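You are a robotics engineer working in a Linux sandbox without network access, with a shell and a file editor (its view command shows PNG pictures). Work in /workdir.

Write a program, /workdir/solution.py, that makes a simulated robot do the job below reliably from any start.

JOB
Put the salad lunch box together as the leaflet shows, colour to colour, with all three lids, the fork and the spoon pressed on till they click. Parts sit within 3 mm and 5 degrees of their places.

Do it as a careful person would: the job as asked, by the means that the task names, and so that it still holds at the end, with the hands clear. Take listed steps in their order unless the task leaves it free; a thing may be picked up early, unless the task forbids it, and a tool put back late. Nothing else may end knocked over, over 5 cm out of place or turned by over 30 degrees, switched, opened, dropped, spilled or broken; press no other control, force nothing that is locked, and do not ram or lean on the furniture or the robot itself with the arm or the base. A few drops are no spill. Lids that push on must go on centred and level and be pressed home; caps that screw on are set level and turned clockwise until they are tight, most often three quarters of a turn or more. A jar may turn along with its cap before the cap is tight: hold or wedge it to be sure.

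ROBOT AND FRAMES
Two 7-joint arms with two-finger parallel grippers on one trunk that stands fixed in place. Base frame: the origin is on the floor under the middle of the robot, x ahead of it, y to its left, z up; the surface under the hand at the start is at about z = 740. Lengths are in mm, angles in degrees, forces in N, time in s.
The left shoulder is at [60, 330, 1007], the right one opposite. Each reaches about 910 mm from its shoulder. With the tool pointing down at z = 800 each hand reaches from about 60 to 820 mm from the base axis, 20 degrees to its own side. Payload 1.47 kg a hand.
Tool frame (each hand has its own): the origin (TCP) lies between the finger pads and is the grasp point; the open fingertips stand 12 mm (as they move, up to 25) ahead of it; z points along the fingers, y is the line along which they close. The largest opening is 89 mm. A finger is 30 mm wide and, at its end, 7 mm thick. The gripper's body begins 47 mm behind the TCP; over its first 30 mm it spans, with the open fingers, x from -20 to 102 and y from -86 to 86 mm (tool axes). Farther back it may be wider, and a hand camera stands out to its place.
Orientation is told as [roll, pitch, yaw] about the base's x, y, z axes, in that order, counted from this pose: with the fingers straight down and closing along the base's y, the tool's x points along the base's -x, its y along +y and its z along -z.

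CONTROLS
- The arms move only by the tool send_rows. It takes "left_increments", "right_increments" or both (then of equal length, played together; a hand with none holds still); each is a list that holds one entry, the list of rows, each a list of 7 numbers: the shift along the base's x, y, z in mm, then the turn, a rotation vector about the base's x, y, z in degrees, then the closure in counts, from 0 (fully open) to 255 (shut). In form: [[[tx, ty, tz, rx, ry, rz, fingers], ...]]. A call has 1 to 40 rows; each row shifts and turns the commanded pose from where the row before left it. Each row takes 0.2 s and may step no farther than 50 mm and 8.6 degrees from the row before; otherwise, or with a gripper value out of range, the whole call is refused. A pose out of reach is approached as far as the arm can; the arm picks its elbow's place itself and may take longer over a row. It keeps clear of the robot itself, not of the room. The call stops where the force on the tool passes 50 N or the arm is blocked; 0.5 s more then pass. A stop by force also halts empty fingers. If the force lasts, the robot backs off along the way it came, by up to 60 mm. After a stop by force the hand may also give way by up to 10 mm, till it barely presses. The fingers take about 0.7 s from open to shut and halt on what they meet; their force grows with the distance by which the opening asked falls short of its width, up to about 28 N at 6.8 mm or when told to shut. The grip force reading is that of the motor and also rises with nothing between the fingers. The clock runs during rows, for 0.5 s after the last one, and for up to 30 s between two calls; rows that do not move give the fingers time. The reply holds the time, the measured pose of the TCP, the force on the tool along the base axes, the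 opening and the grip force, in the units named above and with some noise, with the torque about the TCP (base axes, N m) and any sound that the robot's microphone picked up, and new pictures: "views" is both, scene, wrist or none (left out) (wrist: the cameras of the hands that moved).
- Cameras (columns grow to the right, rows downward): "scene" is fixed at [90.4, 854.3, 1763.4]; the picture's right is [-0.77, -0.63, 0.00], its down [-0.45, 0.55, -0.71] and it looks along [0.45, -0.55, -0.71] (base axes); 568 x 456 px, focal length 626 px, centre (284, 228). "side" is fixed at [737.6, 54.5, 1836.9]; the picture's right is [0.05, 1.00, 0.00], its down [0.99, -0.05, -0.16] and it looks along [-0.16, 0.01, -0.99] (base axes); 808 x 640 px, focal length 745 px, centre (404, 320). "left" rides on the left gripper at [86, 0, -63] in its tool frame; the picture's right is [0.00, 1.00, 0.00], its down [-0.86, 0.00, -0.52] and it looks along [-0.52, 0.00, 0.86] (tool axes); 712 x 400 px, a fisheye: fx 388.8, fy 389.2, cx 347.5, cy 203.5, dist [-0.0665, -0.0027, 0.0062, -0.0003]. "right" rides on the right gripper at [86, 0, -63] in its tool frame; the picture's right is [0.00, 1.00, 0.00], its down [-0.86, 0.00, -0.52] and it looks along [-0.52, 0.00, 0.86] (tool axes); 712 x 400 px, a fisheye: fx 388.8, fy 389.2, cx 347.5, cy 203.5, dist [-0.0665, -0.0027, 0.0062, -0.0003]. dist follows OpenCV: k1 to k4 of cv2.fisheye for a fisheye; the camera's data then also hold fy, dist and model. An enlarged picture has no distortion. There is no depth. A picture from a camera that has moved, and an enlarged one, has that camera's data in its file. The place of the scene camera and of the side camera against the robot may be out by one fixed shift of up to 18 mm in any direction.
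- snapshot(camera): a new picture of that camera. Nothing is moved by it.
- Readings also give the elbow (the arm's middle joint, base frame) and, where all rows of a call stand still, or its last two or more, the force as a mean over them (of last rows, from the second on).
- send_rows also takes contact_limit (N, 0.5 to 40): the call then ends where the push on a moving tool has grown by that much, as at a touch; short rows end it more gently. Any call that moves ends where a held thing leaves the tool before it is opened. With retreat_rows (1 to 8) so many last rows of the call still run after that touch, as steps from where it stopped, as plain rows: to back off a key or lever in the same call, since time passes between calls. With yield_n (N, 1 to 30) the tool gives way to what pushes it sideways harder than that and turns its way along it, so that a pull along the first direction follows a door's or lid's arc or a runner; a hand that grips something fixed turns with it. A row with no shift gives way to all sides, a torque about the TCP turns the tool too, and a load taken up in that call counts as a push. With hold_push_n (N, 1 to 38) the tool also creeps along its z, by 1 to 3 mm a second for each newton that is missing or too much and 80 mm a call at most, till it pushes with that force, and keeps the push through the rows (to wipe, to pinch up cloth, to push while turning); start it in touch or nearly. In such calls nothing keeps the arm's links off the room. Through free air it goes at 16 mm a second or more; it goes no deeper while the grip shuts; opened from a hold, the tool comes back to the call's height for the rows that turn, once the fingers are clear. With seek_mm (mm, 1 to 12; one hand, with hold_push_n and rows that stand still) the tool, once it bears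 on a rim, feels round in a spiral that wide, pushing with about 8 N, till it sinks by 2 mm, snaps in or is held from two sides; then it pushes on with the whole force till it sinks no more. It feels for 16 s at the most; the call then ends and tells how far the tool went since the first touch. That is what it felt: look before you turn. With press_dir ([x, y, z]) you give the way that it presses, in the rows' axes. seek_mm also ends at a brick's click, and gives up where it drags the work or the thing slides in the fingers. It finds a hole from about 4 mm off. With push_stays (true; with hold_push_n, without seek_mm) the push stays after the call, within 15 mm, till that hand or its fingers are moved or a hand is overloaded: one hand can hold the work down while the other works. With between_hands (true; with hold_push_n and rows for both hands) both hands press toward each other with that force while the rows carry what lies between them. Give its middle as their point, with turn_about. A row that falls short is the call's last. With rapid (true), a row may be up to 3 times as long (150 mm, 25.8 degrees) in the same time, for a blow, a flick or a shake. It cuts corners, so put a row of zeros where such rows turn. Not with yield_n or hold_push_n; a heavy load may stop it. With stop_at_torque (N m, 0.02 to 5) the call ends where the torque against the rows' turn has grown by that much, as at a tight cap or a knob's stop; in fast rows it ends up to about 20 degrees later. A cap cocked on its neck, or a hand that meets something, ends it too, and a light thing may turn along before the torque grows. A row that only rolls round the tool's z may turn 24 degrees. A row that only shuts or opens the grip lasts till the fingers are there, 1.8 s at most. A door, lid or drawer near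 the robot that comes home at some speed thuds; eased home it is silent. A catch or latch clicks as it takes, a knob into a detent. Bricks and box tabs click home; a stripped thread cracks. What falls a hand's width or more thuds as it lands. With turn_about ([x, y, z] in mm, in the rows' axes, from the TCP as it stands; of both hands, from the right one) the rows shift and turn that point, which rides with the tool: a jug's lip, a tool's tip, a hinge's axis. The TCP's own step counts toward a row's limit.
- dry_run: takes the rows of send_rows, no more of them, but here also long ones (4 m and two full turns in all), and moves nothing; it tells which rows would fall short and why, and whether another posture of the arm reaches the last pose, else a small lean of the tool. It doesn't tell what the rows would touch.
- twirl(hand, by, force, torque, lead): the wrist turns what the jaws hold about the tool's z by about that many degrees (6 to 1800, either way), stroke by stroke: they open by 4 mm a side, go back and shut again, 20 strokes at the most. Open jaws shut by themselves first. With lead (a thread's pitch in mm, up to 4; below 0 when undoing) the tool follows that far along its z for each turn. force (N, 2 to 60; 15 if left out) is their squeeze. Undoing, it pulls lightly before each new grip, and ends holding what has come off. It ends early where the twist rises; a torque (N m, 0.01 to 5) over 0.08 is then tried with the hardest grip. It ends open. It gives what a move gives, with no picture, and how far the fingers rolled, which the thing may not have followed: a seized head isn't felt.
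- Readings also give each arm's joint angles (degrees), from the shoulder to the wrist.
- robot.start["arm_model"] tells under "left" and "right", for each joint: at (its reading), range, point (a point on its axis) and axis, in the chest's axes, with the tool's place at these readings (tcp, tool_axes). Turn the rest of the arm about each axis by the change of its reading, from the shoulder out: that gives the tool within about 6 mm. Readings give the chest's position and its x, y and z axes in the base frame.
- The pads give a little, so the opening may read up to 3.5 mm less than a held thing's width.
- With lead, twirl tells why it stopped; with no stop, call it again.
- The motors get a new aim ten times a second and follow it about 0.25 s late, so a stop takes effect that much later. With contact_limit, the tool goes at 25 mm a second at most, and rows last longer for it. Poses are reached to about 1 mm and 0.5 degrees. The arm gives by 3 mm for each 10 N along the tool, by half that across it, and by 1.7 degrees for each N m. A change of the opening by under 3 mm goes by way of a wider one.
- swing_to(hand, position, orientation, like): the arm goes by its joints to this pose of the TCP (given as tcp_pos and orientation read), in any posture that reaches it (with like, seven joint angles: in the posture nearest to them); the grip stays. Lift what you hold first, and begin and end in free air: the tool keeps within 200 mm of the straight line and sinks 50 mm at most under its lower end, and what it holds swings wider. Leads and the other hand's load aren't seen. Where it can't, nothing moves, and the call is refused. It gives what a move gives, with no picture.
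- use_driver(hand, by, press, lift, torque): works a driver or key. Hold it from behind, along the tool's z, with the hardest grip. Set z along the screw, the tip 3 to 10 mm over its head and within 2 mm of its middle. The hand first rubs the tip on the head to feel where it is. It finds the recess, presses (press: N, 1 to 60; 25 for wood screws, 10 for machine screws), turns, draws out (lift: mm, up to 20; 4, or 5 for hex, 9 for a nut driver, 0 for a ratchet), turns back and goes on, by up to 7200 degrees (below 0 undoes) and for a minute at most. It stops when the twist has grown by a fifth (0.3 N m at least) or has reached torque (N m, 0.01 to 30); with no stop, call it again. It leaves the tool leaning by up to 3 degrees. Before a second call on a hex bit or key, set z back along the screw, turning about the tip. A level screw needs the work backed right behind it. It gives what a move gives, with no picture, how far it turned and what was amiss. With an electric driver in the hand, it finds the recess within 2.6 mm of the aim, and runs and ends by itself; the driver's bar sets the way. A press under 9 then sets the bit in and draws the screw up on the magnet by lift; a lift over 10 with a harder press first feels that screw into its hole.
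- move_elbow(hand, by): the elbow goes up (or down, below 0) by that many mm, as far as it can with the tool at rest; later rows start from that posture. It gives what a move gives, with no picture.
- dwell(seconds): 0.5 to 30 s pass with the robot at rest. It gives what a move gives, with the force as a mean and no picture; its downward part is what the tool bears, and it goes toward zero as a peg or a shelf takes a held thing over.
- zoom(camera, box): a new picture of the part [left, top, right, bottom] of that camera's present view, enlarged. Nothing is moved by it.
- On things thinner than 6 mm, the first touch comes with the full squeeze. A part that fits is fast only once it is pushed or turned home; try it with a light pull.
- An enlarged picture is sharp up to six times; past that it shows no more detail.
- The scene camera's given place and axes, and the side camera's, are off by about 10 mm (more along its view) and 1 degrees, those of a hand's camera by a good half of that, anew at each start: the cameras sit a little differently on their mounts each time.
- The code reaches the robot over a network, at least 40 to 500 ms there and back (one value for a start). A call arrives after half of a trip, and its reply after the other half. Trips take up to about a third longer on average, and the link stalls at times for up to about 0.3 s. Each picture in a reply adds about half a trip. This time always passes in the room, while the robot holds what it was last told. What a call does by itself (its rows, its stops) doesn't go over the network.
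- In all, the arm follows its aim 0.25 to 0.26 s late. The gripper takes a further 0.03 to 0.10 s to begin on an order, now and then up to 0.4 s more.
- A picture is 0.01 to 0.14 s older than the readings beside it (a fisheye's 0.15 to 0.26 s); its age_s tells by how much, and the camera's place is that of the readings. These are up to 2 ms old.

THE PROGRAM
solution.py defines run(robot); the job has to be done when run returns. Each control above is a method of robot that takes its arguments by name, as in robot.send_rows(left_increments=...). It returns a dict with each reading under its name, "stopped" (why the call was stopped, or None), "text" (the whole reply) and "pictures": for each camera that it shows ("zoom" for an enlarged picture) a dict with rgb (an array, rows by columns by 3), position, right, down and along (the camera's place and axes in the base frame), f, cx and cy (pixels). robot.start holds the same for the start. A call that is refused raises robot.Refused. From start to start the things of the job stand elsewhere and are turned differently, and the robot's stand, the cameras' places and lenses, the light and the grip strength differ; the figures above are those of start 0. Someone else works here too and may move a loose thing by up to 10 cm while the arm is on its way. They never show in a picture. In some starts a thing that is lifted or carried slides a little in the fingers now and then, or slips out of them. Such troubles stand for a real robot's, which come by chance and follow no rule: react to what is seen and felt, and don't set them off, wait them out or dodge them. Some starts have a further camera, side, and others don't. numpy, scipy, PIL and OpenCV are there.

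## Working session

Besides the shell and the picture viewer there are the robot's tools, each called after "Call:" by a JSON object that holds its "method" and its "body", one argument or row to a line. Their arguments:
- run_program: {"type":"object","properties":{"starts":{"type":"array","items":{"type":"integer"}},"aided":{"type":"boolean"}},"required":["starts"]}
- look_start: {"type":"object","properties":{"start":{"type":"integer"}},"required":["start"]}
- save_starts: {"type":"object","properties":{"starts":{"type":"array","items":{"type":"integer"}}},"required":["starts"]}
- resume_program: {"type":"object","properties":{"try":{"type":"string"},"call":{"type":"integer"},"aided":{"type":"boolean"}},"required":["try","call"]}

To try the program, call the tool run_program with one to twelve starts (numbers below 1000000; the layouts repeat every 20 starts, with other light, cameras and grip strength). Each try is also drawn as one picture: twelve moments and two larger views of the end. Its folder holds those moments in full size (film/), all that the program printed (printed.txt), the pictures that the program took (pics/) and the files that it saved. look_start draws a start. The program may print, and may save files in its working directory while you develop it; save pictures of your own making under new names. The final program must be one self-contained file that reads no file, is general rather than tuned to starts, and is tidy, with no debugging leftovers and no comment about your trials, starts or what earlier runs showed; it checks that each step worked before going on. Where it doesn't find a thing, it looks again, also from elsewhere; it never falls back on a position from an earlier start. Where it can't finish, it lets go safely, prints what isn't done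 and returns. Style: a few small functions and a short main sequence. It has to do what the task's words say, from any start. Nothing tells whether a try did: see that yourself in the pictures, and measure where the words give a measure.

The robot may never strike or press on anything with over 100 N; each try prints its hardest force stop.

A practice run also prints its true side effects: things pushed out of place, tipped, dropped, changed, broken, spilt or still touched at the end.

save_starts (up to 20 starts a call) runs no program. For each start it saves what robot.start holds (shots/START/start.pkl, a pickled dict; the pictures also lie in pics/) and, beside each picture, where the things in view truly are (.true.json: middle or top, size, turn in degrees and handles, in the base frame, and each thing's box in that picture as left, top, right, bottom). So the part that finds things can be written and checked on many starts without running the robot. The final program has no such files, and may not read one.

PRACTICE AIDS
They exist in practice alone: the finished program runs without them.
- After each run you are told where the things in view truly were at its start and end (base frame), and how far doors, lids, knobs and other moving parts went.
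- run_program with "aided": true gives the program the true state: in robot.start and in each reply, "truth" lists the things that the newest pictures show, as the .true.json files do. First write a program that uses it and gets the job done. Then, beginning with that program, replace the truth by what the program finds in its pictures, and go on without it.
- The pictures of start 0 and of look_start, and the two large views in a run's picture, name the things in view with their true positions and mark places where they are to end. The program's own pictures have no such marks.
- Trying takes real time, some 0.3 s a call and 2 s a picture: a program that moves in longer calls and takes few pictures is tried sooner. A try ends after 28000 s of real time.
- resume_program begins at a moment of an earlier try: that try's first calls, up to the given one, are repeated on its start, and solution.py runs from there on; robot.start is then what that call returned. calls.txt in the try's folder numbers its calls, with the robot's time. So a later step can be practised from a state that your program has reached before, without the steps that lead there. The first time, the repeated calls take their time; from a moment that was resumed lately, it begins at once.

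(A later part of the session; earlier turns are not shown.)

View /tmp/m.png

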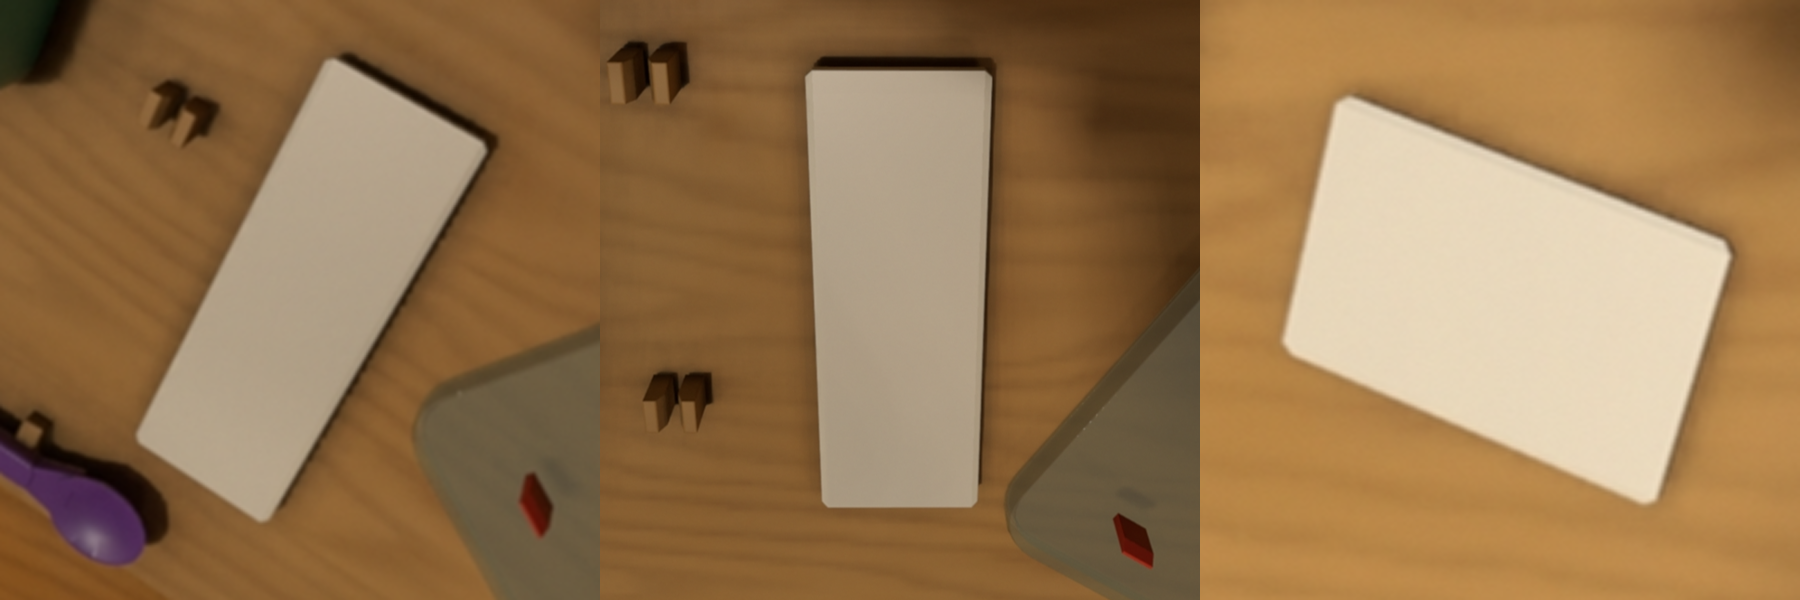

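```bash
cd /workdir/dev; wc -l src/*.py; cat src/a_geometry.py src/b_parts.py
```

```text
   78 src/a_geometry.py
  189 src/b_parts.py
  229 src/c_vision.py
  166 src/d_arm.py
  110 src/e_plan.py
  438 src/f_job.py
 1210 total
"""Puts the salad lunch box together, step by step as the leaflet shows.

Lengths are in mm and angles in degrees. A pose is a 4 x 4 matrix. A part's own
frame has its origin in the middle of its foot, x along its length and z up.
"""
from contextlib import suppress
from dataclasses import dataclass
from functools import cache, cached_property
from itertools import product

import cv2
import numpy as np
from scipy.spatial.transform import Rotation


class Trouble(Exception):
    """A step did not work."""


# ---------------------------------------------------------------- geometry

def pose(position=(0, 0, 0), turn=(0, 0, 0)):
    T = np.eye(4)
    T[:3, :3] = Rotation.from_rotvec(np.array(turn, float), degrees=True).as_matrix()
    T[:3, 3] = position
    return T


def flat(x=0, y=0, z=0, yaw=0):
    return pose((x, y, z), (0, 0, yaw))


def raised(T, by):
    return flat(z=by) @ T


def apply(T, points):
    return np.asarray(points, float) @ T[:3, :3].T + T[:3, 3]


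def apart(T, other):
    return norm((T - other)[:3, 3])


def turn_of(T):
    return Rotation.from_matrix(T[:3, :3]).as_rotvec(degrees=True)


def bearing(v):
    return np.degrees(np.arctan2(v[1], v[0]))


def tilt_of(T):
    return np.degrees(np.arccos(np.clip(T[2, 2], -1, 1)))


inv, norm = np.linalg.inv, np.linalg.norm
DOWN = pose(turn=(180, 0, 0))


def tool_pose(heading, lean):
    """The tool with its camera toward `heading` and its fingers leaning that way."""
    return flat(yaw=heading) @ pose(turn=(0, -lean, 0)) @ DOWN


def tilt_and_heading(T):
    """The tool's tilt about the x and y axes of its heading, and that heading."""
    axis = np.cross([0, 0, -1], T[:3, 2])
    tilt = axis / max(norm(axis), 1e-9) * (180 - tilt_of(T))
    heading = bearing((pose(turn=-tilt) @ T)[:3, 0])
    return np.r_[apply(flat(yaw=-heading), tilt)[:2], heading]


def lattice(xs, ys, zs, pitch):
    axes = [np.linspace(a, b, int(np.ceil(abs(b - a) / pitch)) + 1) for a, b in (xs, ys, zs)]
    return np.stack(np.meshgrid(*axes), -1).reshape(-1, 3)


# ------------------------------------------------------------------- parts

@dataclass
class Block:
    """A convex block with rounded corners. Its levels are (height, inset) pairs.

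    A block without a colour is only an obstacle; one with a wall is open at the top; a hand may enter a roomy one.
    A faint one helps to recognise its part, but is too often hidden to follow the part by.
    """
    colour: str
    length: float
    width: float
    radius: float
    levels: list
    x: float = 0
    y: float = 0
    wall: float = 0
    roomy: bool = False
    faint: bool = False

    def ring(self, z, inset):
        steps = 9 if self.radius > 5 else 3
        angle = np.concatenate([np.linspace(k, k + 1, steps) for k in range(4)]) * np.pi / 2
        signs = np.repeat([(1, 1), (-1, 1), (-1, -1), (1, -1)], steps, axis=0)
        hubs = signs * (self.length / 2 - self.radius, self.width / 2 - self.radius) + (self.x, self.y)
        return np.c_[hubs + (self.radius - inset) * np.c_[np.cos(angle), np.sin(angle)], np.full(len(hubs), z)]

    def top(self, inward):
        return self.ring(self.levels[-1][0], self.levels[-1][1] + inward)

    @cached_property
    def corners(self):
        return np.vstack([self.ring(*level) for level in self.levels])

    @cached_property
    def outlines(self):
        """The sets of corners whose hulls show as edges: the whole block, its top, its opening."""
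        return [self.corners, *map(self.top, sorted({0, self.wall}))] if self.colour else []

    def distance(self, points):
        """The least distance of the points from the block and from what it may stand on."""
        out = abs(points[:, :2] - (self.x, self.y)) - (self.length / 2, self.width / 2) + self.radius
        aside = norm(np.maximum(out, 0), axis=1) + np.minimum(out.max(1), 0) - self.radius
        if self.roomy:
            aside = abs(aside + self.wall / 2) - self.wall / 2
        return np.max([aside, points[:, 2] - self.levels[-1][0], self.levels[0][0] - 22 - points[:, 2]], 0).min()


def upright(low, high, bevel=0):
    if not bevel:
        return [(low, 0), (high, 0)]
    return [(low, bevel), (low + bevel, 0), (high - bevel, 0), (high, bevel)]


@dataclass(eq=False)
class Part:
    name: str
    blocks: list
    goal: np.ndarray = None      # its place on its base
    base: "Part" = None
    width: float = 0             # between the fingers, which close along its y
    band: tuple = ()             # the heights between which the pads hold it
    spots: tuple = ((0, 0, 0),)  # where it may be held, the best first
    yaws: tuple = (0,)           # the turns that leave it the same
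    play: float = 5              # how far the fingers open to let it go
    entry: float = 12            # how far above its place the close fit begins
    slack: tuple = ((0, 0),)     # the heights and rolls with which it may be let go
    clicks: bool = False
    rolls: bool = False          # it may lie on its side
    thin: bool = False           # the fingertips must touch the ground to grip it
    plate: "Part" = None         # a divider, which stands on edge in slots, as it is when it has fallen flat
    pose: np.ndarray = None
    clicked: bool = False
    blocked: tuple = ()          # the grasps at which the hand met something

    @cached_property
    def corners(self):
        return np.vstack([block.corners for block in self.blocks])

    @property
    def points(self):
        return apply(self.pose, self.corners)

    @property
    def place(self):
        return self.base.pose @ self.goal

    @property
    def fallen(self):
        return self.plate is not None and tilt_of(self.pose) > 30

    def distance(self, points):
        own = apply(inv(self.pose), points)
        return min(block.distance(own) for block in self.blocks)


ROUND, EITHER_WAY = tuple(range(0, 360, 15)), (0, 180)
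TUB_HEIGHT, FLOOR, BOARD_THICKNESS = 66, 4, 12
TABLE = 740
CARRY_HEIGHT, SWING_HEIGHT = TABLE + 120, TABLE + 200  # of a held part's foot; of the TCP
RINGS = {"yellow": (39, -67.5), "orange": (-39, -67.5)}
CLIP_ROWS = {"purple": 46, "red": -46}
FALLEN = pose((0, 25.8, 1.5), (90, 0, 0))  # a divider's frame in that of its plate
TOUCH = Part("spot for the shut fingers", [], band=(0, 3), yaws=ROUND, play=0)


def make_tub():
    return Part("tub", [
        Block("teal", 160, 220, 16, upright(0, TUB_HEIGHT), wall=2.8, roomy=True),
        *[Block(colour, 50, 50, 25, upright(FLOOR, 9.7), *at, wall=2.2, faint=True)
          for colour, at in RINGS.items()],
        *[Block(None, 6, 10, 0, upright(FLOOR, 56), x, -26) for x in (74, -74)],
        Block(None, 10, 6, 0, upright(FLOOR, 56), 0, -104)])


def make_board():
    """The board with the table under it, and its back rail, about the tub's place."""
    table = Block(None, 3000, 3000, 0, upright(-50, -BOARD_THICKNESS))
    return (Part("board", [Block(None, 330, 860, 0, upright(-BOARD_THICKNESS, 0), -60), table]),
            Part("rail", [Block(None, 14, 860, 0, upright(0, 26), 98)]))


def make_hand(T):
    """A hand that holds a divider by its edges, as an obstacle."""
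    return Part("hand", [Block(None, 30, 80, 0, upright(-20, 23)), Block(None, 16, 150, 0, upright(-60, -22)),
                         Block(None, 170, 110, 0, upright(-260, -48), 25)], pose=T)


def make_pack(tub, x):
    return Part("freezer pack", [Block("blue", 103.8, 49.7, 8.7, upright(0, 17.6, 1.8))], flat(x, 42, FLOOR, 90), tub,
                width=50, band=(9, 18), spots=((0, 0, 0), (15, 0, 0), (-15, 0, 0)), yaws=EITHER_WAY, play=4,
                entry=6, slack=tuple(product((0, 3, 6, 9), (0, 5, -5, 10, -10))))


def make_grid(tub):
    blocks = [Block("green", 123.6, 150.6, 12, upright(0, 3)), Block("green", 40, 10, 3, upright(3, 27))]
    return Part("drain grid", blocks, flat(0, 43, FLOOR + 18, 90), tub,
                width=10, band=(8, 27), yaws=EITHER_WAY, play=10, entry=45)


def make_pot(name, colour, tub):
    blocks = [Block(colour, 44.2, 44.2, 22.1, [(0, 2.4), (44, 0)], wall=3.1)]
    return Part(name, blocks, flat(*RINGS[colour], FLOOR), tub, width=44, band=(29, 44), yaws=ROUND,
                entry=8, rolls=True)


def make_pot_lid(name, colour, tub):
    return Part(name, [Block(colour, 50.4, 50.4, 25.2, upright(0, 13.5))], flat(*RINGS[colour], 38), tub,
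                width=50.5, band=(3, 14), yaws=ROUND, clicks=True)


def make_divider(name, length, goal, tub, ribs=(), **holding):
    blocks = [Block("pale", length, 2.3, 0, upright(0, 51.6))]
    blocks += [Block("pale", 2.6, 6, 0, upright(0, 50), x, -4.2, faint=True) for x in ribs]
    plate = Part(name, [Block("white", length, 51.6, 1, upright(0, 3))], goal, tub, width=52, band=(2, 3),
                 spots=((length / 2 - 4, 0, 0), (length / 2 - 4, 0, 3)), yaws=EITHER_WAY, thin=True)
    return Part(name, blocks, goal, tub, band=(28, 52), entry=63, plate=plate,
                slack=tuple(product(range(0, 16, 3), [0])), **holding)


def make_box_lid(tub):
    blocks = [Block("teal", 70, 14, 4, upright(11, 29)), Block(None, 227, 167, 18, upright(0, 11))]
    for colour, y in CLIP_ROWS.items():
        blocks += [Block(colour, 7.6, 2.6, 0, upright(14, 26.2), x, y + jaw) for x in (-49, 19) for jaw in (7.8, -7.8)]
        blocks += [Block(colour, 7.6, 12.5, 0, upright(11, 17.7), x, y) for x in (-49, 19)]
        blocks += [Block(colour, 2.6, 11.8, 0, upright(11, 25), x, y) for x in (-67, 82)]
    return Part("box lid", blocks, flat(0, 0, 59, -90), tub, width=14, band=(14, 31), play=10, entry=9, clicks=True)


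def make_cutlery(name, colour, head, lid):
    blocks = [Block(colour, 100, 11.7, 3, upright(0, 8, 0.8), -22.5), Block(colour, *head)]
    return Part(name, blocks, flat(7.5, CLIP_ROWS[colour], 18), lid, width=12, band=(-1, 8), play=8, entry=10,
                spots=((-22, 0, 0), (-22, 0, 2.5)), slack=tuple(product([0], (0, 4, -4, 8, -8))), clicks=True)


def leaflet(tub):
    """The parts in the order in which they go in."""
    lid = make_box_lid(tub)
    return [make_pack(tub, 34), make_pack(tub, -34), make_grid(tub),
            make_pot("crouton pot", "yellow", tub), make_pot("dressing pot", "orange", tub),
            make_pot_lid("crouton lid", "yellow", tub), make_pot_lid("dressing lid", "orange", tub),
            make_divider("long divider", 153, flat(0, -26, FLOOR), tub, ribs=(3.6, -3.6),
                         width=8.5, spots=((0, -3, 0),)),
            make_divider("short divider", 78, flat(0, -67.3, FLOOR, 90), tub, width=3, yaws=EITHER_WAY, play=4),
            lid,
            make_cutlery("spoon", "purple", (38, 30.5, 15.2, upright(2, 6), 53.5), lid),
            make_cutlery("fork", "red", (32, 21, 0, upright(2, 6), 56.5), lid)]
```

```bash
cd /workdir/dev; cat src/c_vision.py
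```

```text
# ------------------------------------------------------------------ vision

WOOD = np.array([172, 124, 65])
COLOURS = {  # ranges of least and most hue, least and most saturation
    "red": [(-12, 11, 0.3, 1)], "orange": [(8, 25, 0.2, 1), (8, 29, 0.75, 1)],
    "yellow": [(38, 57, 0.25, 1), (33, 57, 0.8, 1)], "green": [(58, 105, 0.3, 1)], "teal": [(110, 192, 0.2, 1)],
    "blue": [(197, 235, 0.25, 1)], "purple": [(250, 348, 0.15, 1)], "pale": [(15, 70, 0, 0.58)],
    "white": [(0, 360, 0, 0.3)]}
# How far a part may have shifted along, and turned about, its x, y and z since it was last seen.
ANYHOW = (8, 8, 8, 7, 7, 7)
ON_THE_BOARD = (5, 5, 0.01, 0.01, 0.01, 2)
WHERE_IT_LAY = (4, 4, 0.3, 0.3, 0.3, 3)
IN_ITS_STAND = (0.01, 3, 0.3, 0.3, 0.3, 1)
IN_ITS_PLACE = (3, 3, 3, 2, 2, 2)
IN_THE_HAND = (3, 0.3, 3, 0.3, 3, 0.3)


def white_balance(rgb):
    """The gains that give the wood in the picture its usual colour."""
    hue, saturation, value = cv2.split(cv2.cvtColor(rgb.astype(np.float32), cv2.COLOR_RGB2HSV))
    wood = (hue > 15) & (hue < 50) & (saturation > 0.35) & (value > 0.6 * np.median(value))
    return WOOD / np.median(rgb[wood], axis=0) if wood.mean() > 0.1 else np.ones(3)


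class View:
    """An undistorted picture of a hand's camera, and where it was taken from."""

    def __init__(self, picture, position, mount, gains):
        self.raw, self.gains = picture["rgb"], np.float32(gains)
        self.tone = ((self.rgb + 25) * 100).astype(np.uint16)
        self.size = np.array(self.raw.shape[1::-1])
        self.f, self.centre = picture["f"], np.array([picture["cx"], picture["cy"]]) - 0.5
        self.given = pose(position)
        axes = np.transpose([picture[axis] for axis in ("right", "down", "along")])
        self.given[:3, :3] = Rotation.from_matrix(axes).as_matrix()
        self.masks, self.clear = {}, np.pad(np.ones(self.size[::-1] - 10, np.uint8), 5)
        self.remount(mount)

    @property
    def rgb(self):
        return cv2.GaussianBlur(self.raw * self.gains, (0, 0), 0.8)

    def remount(self, mount):
        self.pose = self.given @ pose(mount[:3], mount[3:])

    def project(self, points):
        seen = (points - self.pose[:3, 3]) @ self.pose[:3, :3]
        return self.centre + self.f * seen[..., :2] / np.maximum(seen[..., 2:], 10)

    def at_height(self, pixels, z):
        rays = np.c_[(pixels - self.centre) / self.f, np.ones(len(pixels))] @ self.pose[:3, :3].T
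        return self.pose[:3, 3] + rays * (z - self.pose[2, 3]) / np.minimum(rays[:, 2:], -0.05)

    def hide(self, points):
        """Disregard from now on what lies behind the hull of the points."""
        cv2.fillConvexPoly(self.clear, cv2.convexHull(self.project(points).astype(np.int32)), 0)

    def shows(self, pixels):
        column, row = np.clip(pixels, 0, self.size - 1).astype(int).T
        return self.clear[row, column] > 0

    def mask(self, colour):
        if colour not in self.masks:
            hue, saturation, value = cv2.split(cv2.cvtColor(self.rgb, cv2.COLOR_RGB2HSV))
            found = np.any([((hue - low) % 360 < high - low) & (saturation >= least) & (saturation <= most)
                            for low, high, least, most in COLOURS[colour]], axis=0)
            self.masks[colour] = cv2.blur((found & (value > 22)) * np.uint8(255), (3, 3))
        return self.masks[colour]

    @cached_property
    def ridges(self):
        blue = self.rgb[..., 2]
        return blue > 1.25 * cv2.morphologyEx(blue, cv2.MORPH_OPEN, np.ones([int(self.f / 45)] * 2)) + 8

    def patches(self, colour):
        """Where the colour is; of the pale dividers, only their thin bright top edges."""
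        found = (self.mask(colour) > 127) & (self.ridges if colour == "pale" else True)
        return cv2.morphologyEx(found * self.clear, cv2.MORPH_CLOSE, np.ones((3, 3)))

    def edges(self, colour, pixels, normals, reach):
        """The few likeliest edges on each normal: how far out they lie, and how likely they bound the colour."""
        steps = np.arange(-int(reach) - 3, int(reach) + 4)
        lines = pixels[:, None] + steps[:, None] * normals[:, None]
        tone = np.mean([sample(self.tone, lines + normals[:, None, ::-1] * (k, -k)) for k in (-2, 0, 2)], axis=0)
        change, coloured = norm(np.gradient(tone, axis=1), axis=2), sample(self.mask(colour), lines) / 255
        contrast = norm(np.gradient(np.log(tone), axis=1), axis=2)[:, 3:-3]
        before, here, after = change[:, 2:-4], change[:, 3:-3], change[:, 4:-2]
        inside, outside = coloured[:, 1:-5], coloured[:, 6:]
        likely = (here > before) * (here >= after) * np.clip(contrast / 0.025 - 0.4, 0, 1)
        likely = likely * (0.3 + inside * (0.7 - 0.3 * outside)) * (0.7 + 0.3 * np.tanh(contrast / 0.1))
        offsets = steps[3:-3] + 0.5 * (before - after) / np.minimum(before - 2 * here + after, -1e-6)
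        best = np.argsort(-likely, axis=1)[:, :4]
        return np.take_along_axis(offsets, best, 1), np.take_along_axis(likely, best, 1)


def sample(image, pixels):
    pixels = pixels.astype(np.float32)
    return cv2.remap(image, pixels[..., 0], pixels[..., 1], cv2.INTER_LINEAR, borderMode=cv2.BORDER_REPLICATE)


def outline(view, corners):
    """Evenly spaced points on the hull of the pixels, as weights of these, and their normals."""
    first = cv2.convexHull(corners.astype(np.float32), returnPoints=False)[:, 0]
    second = np.roll(first, -1)
    sides = corners[second] - corners[first]
    lengths = norm(sides, axis=1) + 1e-9
    ends = np.cumsum(lengths)
    along = np.arange(1, ends[-1], max(5, np.sqrt(ends[-1]) / 4))
    side = np.searchsorted(ends, along)
    share = (ends[side] - along) / lengths[side]
    weights = np.zeros((len(along), len(corners)))
    weights[np.arange(len(along)), first[side]] = share
    weights[np.arange(len(along)), second[side]] += 1 - share
    shown = view.shows(weights @ corners)
    return weights[shown], (sides[side, ::-1] * (1, -1) / lengths[side, None])[shown]


def drawn(part, T, views, fully=False):
    """The corners of the part's outlines as the views would show them."""
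    return [(view, block.colour, view.project(apply(T, corners)))
            for view in views for block in part.blocks if fully or not block.faint for corners in block.outlines]


def probe(draw, x, doubt):
    """For points on the outlines of draw(x): how they move outward with x, and the edges near them.

    Points that few others move with, like those on a thin part's ends, count for more.
    """
    found = [(np.zeros((10, len(x))), np.zeros((10, 4)), np.zeros((10, 4)))]
    for (view, colour, corners), *nudged in zip(draw(x), *map(draw, x + np.eye(len(x)) / 100)):
        weights, normals = outline(view, corners)
        if len(weights):
            slopes = np.transpose([100 * (weights @ (moved - corners) * normals).sum(1) for _, _, moved in nudged])
            reach = min(4 + 2 * doubt * norm(slopes, axis=1).max(), 150)
            found.append((slopes, *view.edges(colour, weights @ corners, normals, reach)))
    slopes, offsets, likely = map(np.vstack, zip(*found))
    rarity = (slopes @ inv(slopes.T @ slopes + len(slopes) * np.eye(len(x))) * slopes).sum(1, keepdims=True) + 1e-9
    rarity = np.clip(rarity / rarity.mean(), 0.5, 10)
    return slopes, offsets, likely * rarity / rarity.mean()


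def adjust(draw, count):
    """So many numbers x, each of size 1 or so, for which draw(x) lies on the pictures' edges, and how well."""
    x, dice = np.zeros(count), np.random.default_rng(0)
    for doubt, tries in ((1, 40), (0.5, 20), (0.15, 5), (0.03, 1)):
        slopes, offsets, likely = probe(draw, x, doubt)
        steps = dice.normal(size=(tries, count)) * np.linspace(0, 1, tries)[:, None] ** 0.3 * doubt
        stiffness, squares = len(slopes) / 100, slopes[:, None] * slopes[..., None]
        for blur in np.geomspace(0.5 * doubt, 0.005, 9):
            scale = 1.5 + blur * norm(slopes, axis=1, keepdims=True)
            hits = likely * np.exp(-np.minimum(((offsets - (steps @ slopes.T)[..., None]) / scale) ** 2, 30))
            weights, aims = hits.max(2) / scale.T ** 2, offsets[np.arange(len(offsets)), hits.argmax(2)]
            steps = np.linalg.solve(np.tensordot(weights, squares, 1) + stiffness * np.eye(count),
                                    (weights * aims @ slopes - stiffness * x)[..., None])[..., 0]
        scores = hits.max(2).mean(1)
        best = np.argmax(scores - 0.002 * norm(x + steps, axis=1) ** 2)
        x = x + steps[best]
    return x, scores[best]


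def fit(part, T, views, spread, fully=False):
    """The pose near T at which the views show the part, and how well they agree."""
    pivot = flat(z=np.mean(part.band or 0))

    def moved(x):
        return T @ pivot @ pose(*np.reshape(x * spread, (2, 3))) @ inv(pivot)

    x, score = adjust(lambda x: drawn(part, moved(x), views, fully), 6)
    return moved(x), score


def guesses(part, views, ground):
    """Rough poses at that height, from the patches that have the part's colour and about its size."""
    key = part.blocks[0]
    corners = np.vstack([block.corners for block in part.blocks if block.colour == key.colour])
    (width, length), height = sorted(np.ptp(corners, axis=0)[:2]), np.ptp(key.corners[:, 2])
    level = key.levels[-1][0] if key.colour == "pale" else key.corners[:, 2].mean()
    for view in views:
        blobs, _ = cv2.findContours(view.patches(key.colour), cv2.RETR_EXTERNAL, cv2.CHAIN_APPROX_NONE)
        for blob in [blob[:, 0] for blob in blobs if len(blob) > 60]:
            (x, y), sides, yaw = cv2.minAreaRect(view.at_height(blob, ground + level)[:, :2].astype(np.float32))
            if 0.7 * length < max(sides) < 1.25 * length + height and min(sides) > 0.6 * width and 200 < x < 900:
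                yield flat(x, y, ground, yaw + 90 * ((sides[0] < sides[1]) != (key.length < key.width)))


def attitudes(part):
    """The ways in which a part may lie that look alike at a glance."""
    ways = [(0, 0)] if len(part.yaws) > 1 else [(0, 0), (180, 0)]
    if part.yaws == ROUND:
        ways += [(yaw, 20) for yaw in range(0, 360, 90)]
    if part.rolls:
        ways += [(yaw, 90) for yaw in range(0, 360, 30)]
    middle = flat(z=part.corners[:, 2].mean())
    return [middle @ flat(yaw=yaw) @ pose(turn=(0, tilt, 0)) @ inv(middle) for yaw, tilt in ways]


def filled(part, T, views):
    """The share of the borders of the part's tops that has their colours."""
    return np.mean([sample(view.patches(block.colour), view.project(apply(T, block.top(1.2)))[None]).mean()
                    for view in views for block in part.blocks if block.colour])


def showing(part, T, views):
    """The few views that show most of the part."""
    shares = {view: view.shows(view.project(apply(T, part.blocks[0].corners))).mean() for view in views}
    return [view for view in sorted(views, key=shares.get)[-4:] if shares[view] > 0.6]


def sightings(part, views, rough):
    """The poses near the rough ones at which two or more of the views may show the part, each with a score."""
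    tried = []
    for guess in rough:
        some = showing(part, guess, views)
        if len(some) > 1 and all(apart(guess, T) > 12 for T in tried):
            tried.append(guess)
            for way in attitudes(part):
                T, score = fit(part, guess @ way, some, ANYHOW, fully=True)
                if apply(T, part.corners)[:, 2].min() > TABLE - 8:
                    yield score * (0.4 + 0.6 * filled(part, T, some)), T


def recognise(part, views, rough, others=(), least=0.27):
    """The likeliest pose of the part that is not one of the other things, or None."""
    top = [(0, 0, part.corners[:, 2].max())]
    free = [(score, T) for score, T in sightings(part, views, rough)
            if all(thing.distance(apply(T, top)) > 2.5 for thing in others)]
    return max(free + [(least, None)], key=lambda sighting: sighting[0])[1]
```

```bash
cd /workdir/dev; cat src/d_arm.py src/e_plan.py
```

```text
# -------------------------------------------------------------------- arms

FULL_OPENING = 88.8
CAMERA = pose((86, 0, -63), (0, -31.1, 0)) @ flat(yaw=90)
WRIST_BACK, WRIST_OFFSET, ARM_LENGTH = 246.8, 76, 640
ELBOW_UP = (0, 20, 0, 90, 0, 60, 0)


def tip_ahead(opening):
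    """How far the fingertips stand ahead of the TCP."""
    return np.sqrt(55 ** 2 - (opening / 2 - 9) ** 2) - 30


def finger_pieces(opening):
    """Points that outline the fingers' tips and links, in the tool's frame."""
    tip = np.array([0, opening / 2, tip_ahead(opening)])
    knuckle = np.array([0, 53 + 0.36 * opening, -40 - opening ** 2 / 300])
    link = np.linspace(tip + (0, 15, -40), knuckle, 14)
    end = tip + np.vstack([lattice((-15, 15), (0, 7), (-40, -1), 5), lattice((-8, 8), (14, 14), (-40, -9), 4),
                           lattice((-15, 15), (16, 16), (-48, -42), 4)])
    return [piece * (1, side, 1) for piece in (end, np.vstack([link + (7, 0, 0), link - (7, 0, 0)])) for side in (1, -1)]


@cache
def hand_points(opening):
    """Points that outline the whole hand, in the tool's frame."""
    return np.vstack([*finger_pieces(opening),
                      lattice((-22, 33), (-52, 52), (-48, -48), 7),
                      lattice((-24, -24), (-52, 52), (-110, -48), 9),
                      lattice((-58, -58), (-17, 17), (-122, -82), 9),
                      lattice((-50, -50), (-45, 45), (-260, -140), 30),
                      lattice((72, 108), (-15, 15), (-60, -60), 9)])


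class Arm:
    def __init__(self, robot, name):
        self.robot, self.name = robot, name
        self.side = 1 if name == "left" else -1
        self.shoulder = np.array(robot.start["chest position"]) + (60, 330 * self.side, 0)
        self.home = flat(480, 390 * self.side, TABLE + 350) @ tool_pose(0, 25)
        self.offer = flat(560, 70 * self.side, TABLE + 190) @ tool_pose(-25 * self.side, 90) @ flat(yaw=-90 * self.side)
        self.lens = robot.start["pictures"][name]
        self.mount, self.gains = np.zeros(6), None
        self.closure, self.clicks, self.parked, self.offers = 0, 0, False, False
        self.read(robot.start)

    def read(self, reply):
        self.pose = pose(reply[self.name + "_tcp_pos"])
        angles = Rotation.from_euler("xyz", reply[self.name + "_orientation"], degrees=True)
        self.pose[:3, :3] = angles.as_matrix() * (-1, 1, -1)
        self.opening = reply[self.name + "_width"]
        self.stopped = reply.get("stopped")
        heard = [line for line in reply.get("text", "").splitlines() if line.startswith("heard")]
        self.clicks += sum("snap" in line or "click" in line for line in heard)

    def wrist(self, T):
        return T[:3, 3] - WRIST_BACK * T[:3, 2] - self.shoulder

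    def stretch(self, T):
        """The length of arm that this tool pose needs."""
        along = self.wrist(T) @ T[:3, 2]
        return np.hypot(along, norm(self.wrist(T) - along * T[:3, 2]) - WRIST_OFFSET)

    def twist(self, T):
        return (tilt_and_heading(T)[2] - bearing(self.wrist(T)) + 180) % 360 - 180

    def strain(self, T):
        twist, stretch = abs(self.twist(T)), self.stretch(T)
        return twist / 30 + max(0, twist - 125) + max(0, stretch - 600, 340 - stretch) / 4

    def reaches(self, T):
        return 230 < self.stretch(T) < ARM_LENGTH and self.wrist(T)[0] > 190 and abs(self.twist(T)) < 158

    def send(self, rows, **options):
        for i in range(0, len(rows), 40):
            batch = [[*map(float, row), self.closure] for row in rows[i:i + 40]]
            self.read(self.robot.send_rows(**{self.name + "_increments": [batch]}, **options))
            if self.stopped:
                break

    def move(self, T, step=30, settle=2, **options):
        """Go to the pose in a straight line, turning so that what is held level stays level."""
        shift = T[:3, 3] - self.pose[:3, 3]
        a, b = (np.r_[tilt_and_heading(end)[:2], bearing(self.wrist(end)) + self.twist(end)] for end in (self.pose, T))
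        count = int(max(norm(shift) / step, norm(b - a) / 7)) + 1
        turns = [flat(yaw=z) @ pose(turn=(x, y, 0)) for x, y, z in np.linspace(a, b, count + 1)]
        rows = [[*shift / count, *turn_of(q @ inv(p))] for p, q in zip(turns, turns[1:])]
        self.send(rows + [[0] * 6] * settle, **options)

    def swing(self, T):
        """Go to the pose by the joints: with the elbow up if there is a way, if need be round about."""
        for route, elbow_up in (([T], True), ([self.home, T], True), ([T], False)):
            try:
                for goal in route:
                    angles = Rotation.from_matrix(goal[:3, :3] * (-1, 1, -1)).as_euler("xyz", degrees=True)
                    like = np.array([-bearing(self.wrist(goal)), 0, 0, 0, 0, 0, self.twist(goal)]) * self.side + ELBOW_UP
                    self.read(self.robot.swing_to(hand=self.name, position=goal[:3, 3].tolist(), orientation=angles.tolist(),
                                                  **{"like": like.tolist()} if elbow_up else {}))
                return
            except self.robot.Refused:
                continue
        raise Trouble(f"the {self.name} arm finds no way")

    def align(self, T, within=0.35):
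        """Correct the pose in small steps till it is right."""
        for _ in range(6):
            if norm((T - self.pose)[:2, 3]) < within and norm(turn_of(T @ inv(self.pose))) < 1.5 * within:
                break
            self.move(T, step=3)

    def sink(self, z, step, limit):
        """Go straight down to the height, or till the hand is pushed that hard. Gives what is left of the way."""
        way = self.pose[2, 3] - z
        count = int(max(way, 0) / step) + 1
        self.send([[0, 0, -way / count, 0, 0, 0]] * count + [[0] * 6] * 2, contact_limit=limit)
        return self.pose[2, 3] - z

    def rise(self, z):
        """Go straight up to the height, slowly at first."""
        steps = np.diff(np.minimum(np.cumsum([0, 4, 6, 10, 15, 20] + [25] * 12), z - self.pose[2, 3]))
        self.send([[0, 0, step, 0, 0, 0] for step in steps if step > 0] + [[0] * 6])

    def press(self, force, slide=(0, 0)):
        """Press down with that force, and slide that far meanwhile."""
        count = 5 + int(norm(slide) / 5)
        rows = [[0] * 6] * 5 + [[slide[0] / count, slide[1] / count, 0, 0, 0, 0]] * count + [[0] * 6] * 2
        self.send(rows, hold_push_n=force, press_dir=[0, 0, -1])

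    def holds(self, part):
        return self.closure == 255 and max(part.width - 4, 1.2) < self.opening < part.width + 3

    def grip(self, opening):
        self.closure = int(np.clip(round(255 * (1 - opening / FULL_OPENING)), 0, 255))
        self.send([[0] * 6] * 2)

    def aim(self, point, distance, lean, sway=0, turn=0):
        """Bring the camera to look at the point, with about that lean, swayed aside and turned about the tool."""
        for more in sorted(range(-40, 60, 4), key=abs):
            T = flat(yaw=bearing(point - self.shoulder)) @ pose(turn=(sway, 0, 0)) @ tool_pose(0, lean + more)
            T = T @ flat(yaw=turn)
            T[:3, 3] = point - apply(T @ CAMERA, (0, -0.12 * distance, distance))
            if 330 < self.stretch(T) < ARM_LENGTH - 15:
                break
        self.swing(T)
        self.grip(FULL_OPENING)

    def look(self, *points, margin=25):
        """An enlarged picture of the points; without any, of the middle of the camera's view."""
        size, centre = np.array(self.lens["rgb"].shape[1::-1]), (self.lens["cx"], self.lens["cy"])
        middle, half = size / 2, size[1] / 2
        if points:
            seen = apply(inv(self.pose @ CAMERA), np.vstack(points))
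            aside = norm(seen[:, :2], axis=1, keepdims=True) + 1e-9
            pixels = centre + self.lens["f"] * np.arctan2(aside, seen[:, 2:]) * seen[:, :2] / aside
            half = min(half, np.ptp(pixels, axis=0).max() / 2 + self.lens["f"] * margin / norm(seen.mean(0)))
            middle = np.clip((pixels.min(0) + pixels.max(0)) / 2, half, size - half)
        box = np.r_[middle - half, middle + half].round().tolist()
        picture = self.robot.zoom(camera=self.name, box=box)["pictures"]["zoom"]
        if self.gains is None:
            self.gains = white_balance(picture["rgb"])
        view = View(picture, (self.pose @ CAMERA)[:3, 3], self.mount, self.gains)
        for piece in finger_pieces(self.opening):
            view.hide(apply(self.pose, piece))
        return view


# ---------------------------------------------------------------- planning

@dataclass
class Way:
    """How a hand meets a part that lies at, or is to come to, some pose."""
    cost: float
    arm: Arm
    grasp: np.ndarray   # the tool in the part's frame
    offset: np.ndarray  # the part as it is held there, in the frame of that pose
    opening: float


@dataclass
class Plan:
    pick: Way
    put: Way

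    @property
    def cost(self):
        return self.pick.cost + self.put.cost


def cheapest(options):
    return min(filter(None, options), key=lambda option: option.cost, default=None)


@cache
def grasps(part):
    """The tool poses, in the part's frame, at which the pads cover its band, each with a cost."""
    found = []
    headings = [0] if len(part.yaws) > 1 else EITHER_WAY
    for lean, spot, heading in product(range(-30, 81 if part.rolls else 61, 10), np.array(part.spots), headings):
        T = tool_pose(0, lean)
        pad = apply(T, lattice((-14, 14), (0, 0), (-38, 0), 2) + (0, 0, tip_ahead(part.width)))
        lowest = pad[:, 2].min()
        middle = pad[pad[:, 2] < lowest + np.ptp(part.band), 0].mean()
        cost = max(lean, -3 * lean) / 5 + (lean / 15) ** 2 + abs(spot - part.spots[0]) @ (0.25, 0, 3)
        found.append((cost, flat(*spot + (0, 0, part.band[0] - lowest), heading) @ flat(-middle) @ T))
    return found


def clearance(T, opening, things):
    points = apply(T, hand_points(opening))
    return min((thing.distance(points) for thing in things), default=100)


def near(things, T):
    return [thing for thing in things if thing.distance(T[None, :3, 3]) < 200]


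def best_way(arm, part, grasp, path, things, openings, slack=((0, 0),), yaws=None, cost=0):
    """The best way within reach, and clear of the things, to have the part at the poses of the path."""
    best, things = None, near(things, path[0])
    for (lift, roll), yaw, (rank, opening) in product(slack, yaws or part.yaws, enumerate(openings)):
        edge = abs(np.sin(np.radians(roll))) * part.width / 2
        offset = flat(z=lift + edge, yaw=yaw) @ pose(turn=(roll, 0, 0))
        tools = [at @ offset @ grasp for at in path]
        if all(map(arm.reaches, tools + [raised(tools[0], max(CARRY_HEIGHT - path[0][2, 3], 30))])):
            effort = cost + lift + abs(roll) + 5 * rank + arm.strain(tools[0])
            if best is None or effort < best.cost:
                room = min(clearance(T, opening, things) for T in tools)
                if room > 0.6:
                    best = cheapest([best, Way(effort + 12 / room, arm, grasp, offset, opening)])
    return best


def ways_to_put(arms, part, path, things, slack=((0, 0),)):
    ways = [best_way(arm, part, grasp, path, things, [part.width + part.play], slack,
                     cost=cost + 15 * sum(grasp is other for other in part.blocked))
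            for (cost, grasp), arm in product(grasps(part), arms)]
    return sorted(filter(None, ways), key=lambda way: way.cost)


def way_to_pick(part, at, put, things):
    across = max(0, -put.arm.side * (at[1, 3] - part.place[1, 3]) - 100)
    return best_way(put.arm, part, put.grasp, [at], things, (part.width + 22, part.width + 8), cost=across / 5)


def best_plan(part, at, puts, things):
    """The best way to take the part from that pose and end with one of the puts, or None."""
    best = None
    for put in puts:
        if best is None or put.cost < best.cost:
            pick = way_to_pick(part, at, put, things)
            best = cheapest([best, pick and Plan(pick, put)])
    return best


def gaps(part, T, things):
    """How far the part would be from each of the things at that pose."""
    low, high = part.corners.min(0), part.corners.max(0)
    footprint = apply(T, lattice((low[0], high[0]), (low[1], high[1]), (0, 0), 8))
    return np.array([thing.distance(footprint) for thing in things])


def levelled(part, T):
    """The pose without the slight tilt that is only noise; a lying part with its y level."""
    pivot = flat(z=np.mean(part.band or 0))
    if tilt_of(T) < (12 if part.plate else 4.5) and not part.thin:
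        return flat(*(T @ pivot)[:3, 3], bearing(T[:3, 0])) @ inv(pivot)
    return T @ flat(yaw=bearing(T[2])) if part.yaws == ROUND else T


def misfit(part):
    """How far the part is beside and above its place, and by how many degrees it is turned."""
    error = inv(part.place) @ part.pose
    turned = tilt_of(error) if part.yaws == ROUND else min(norm(turn_of(error @ flat(yaw=y))) for y in part.yaws)
    return norm(error[:2, 3]), error[2, 3], turned
```

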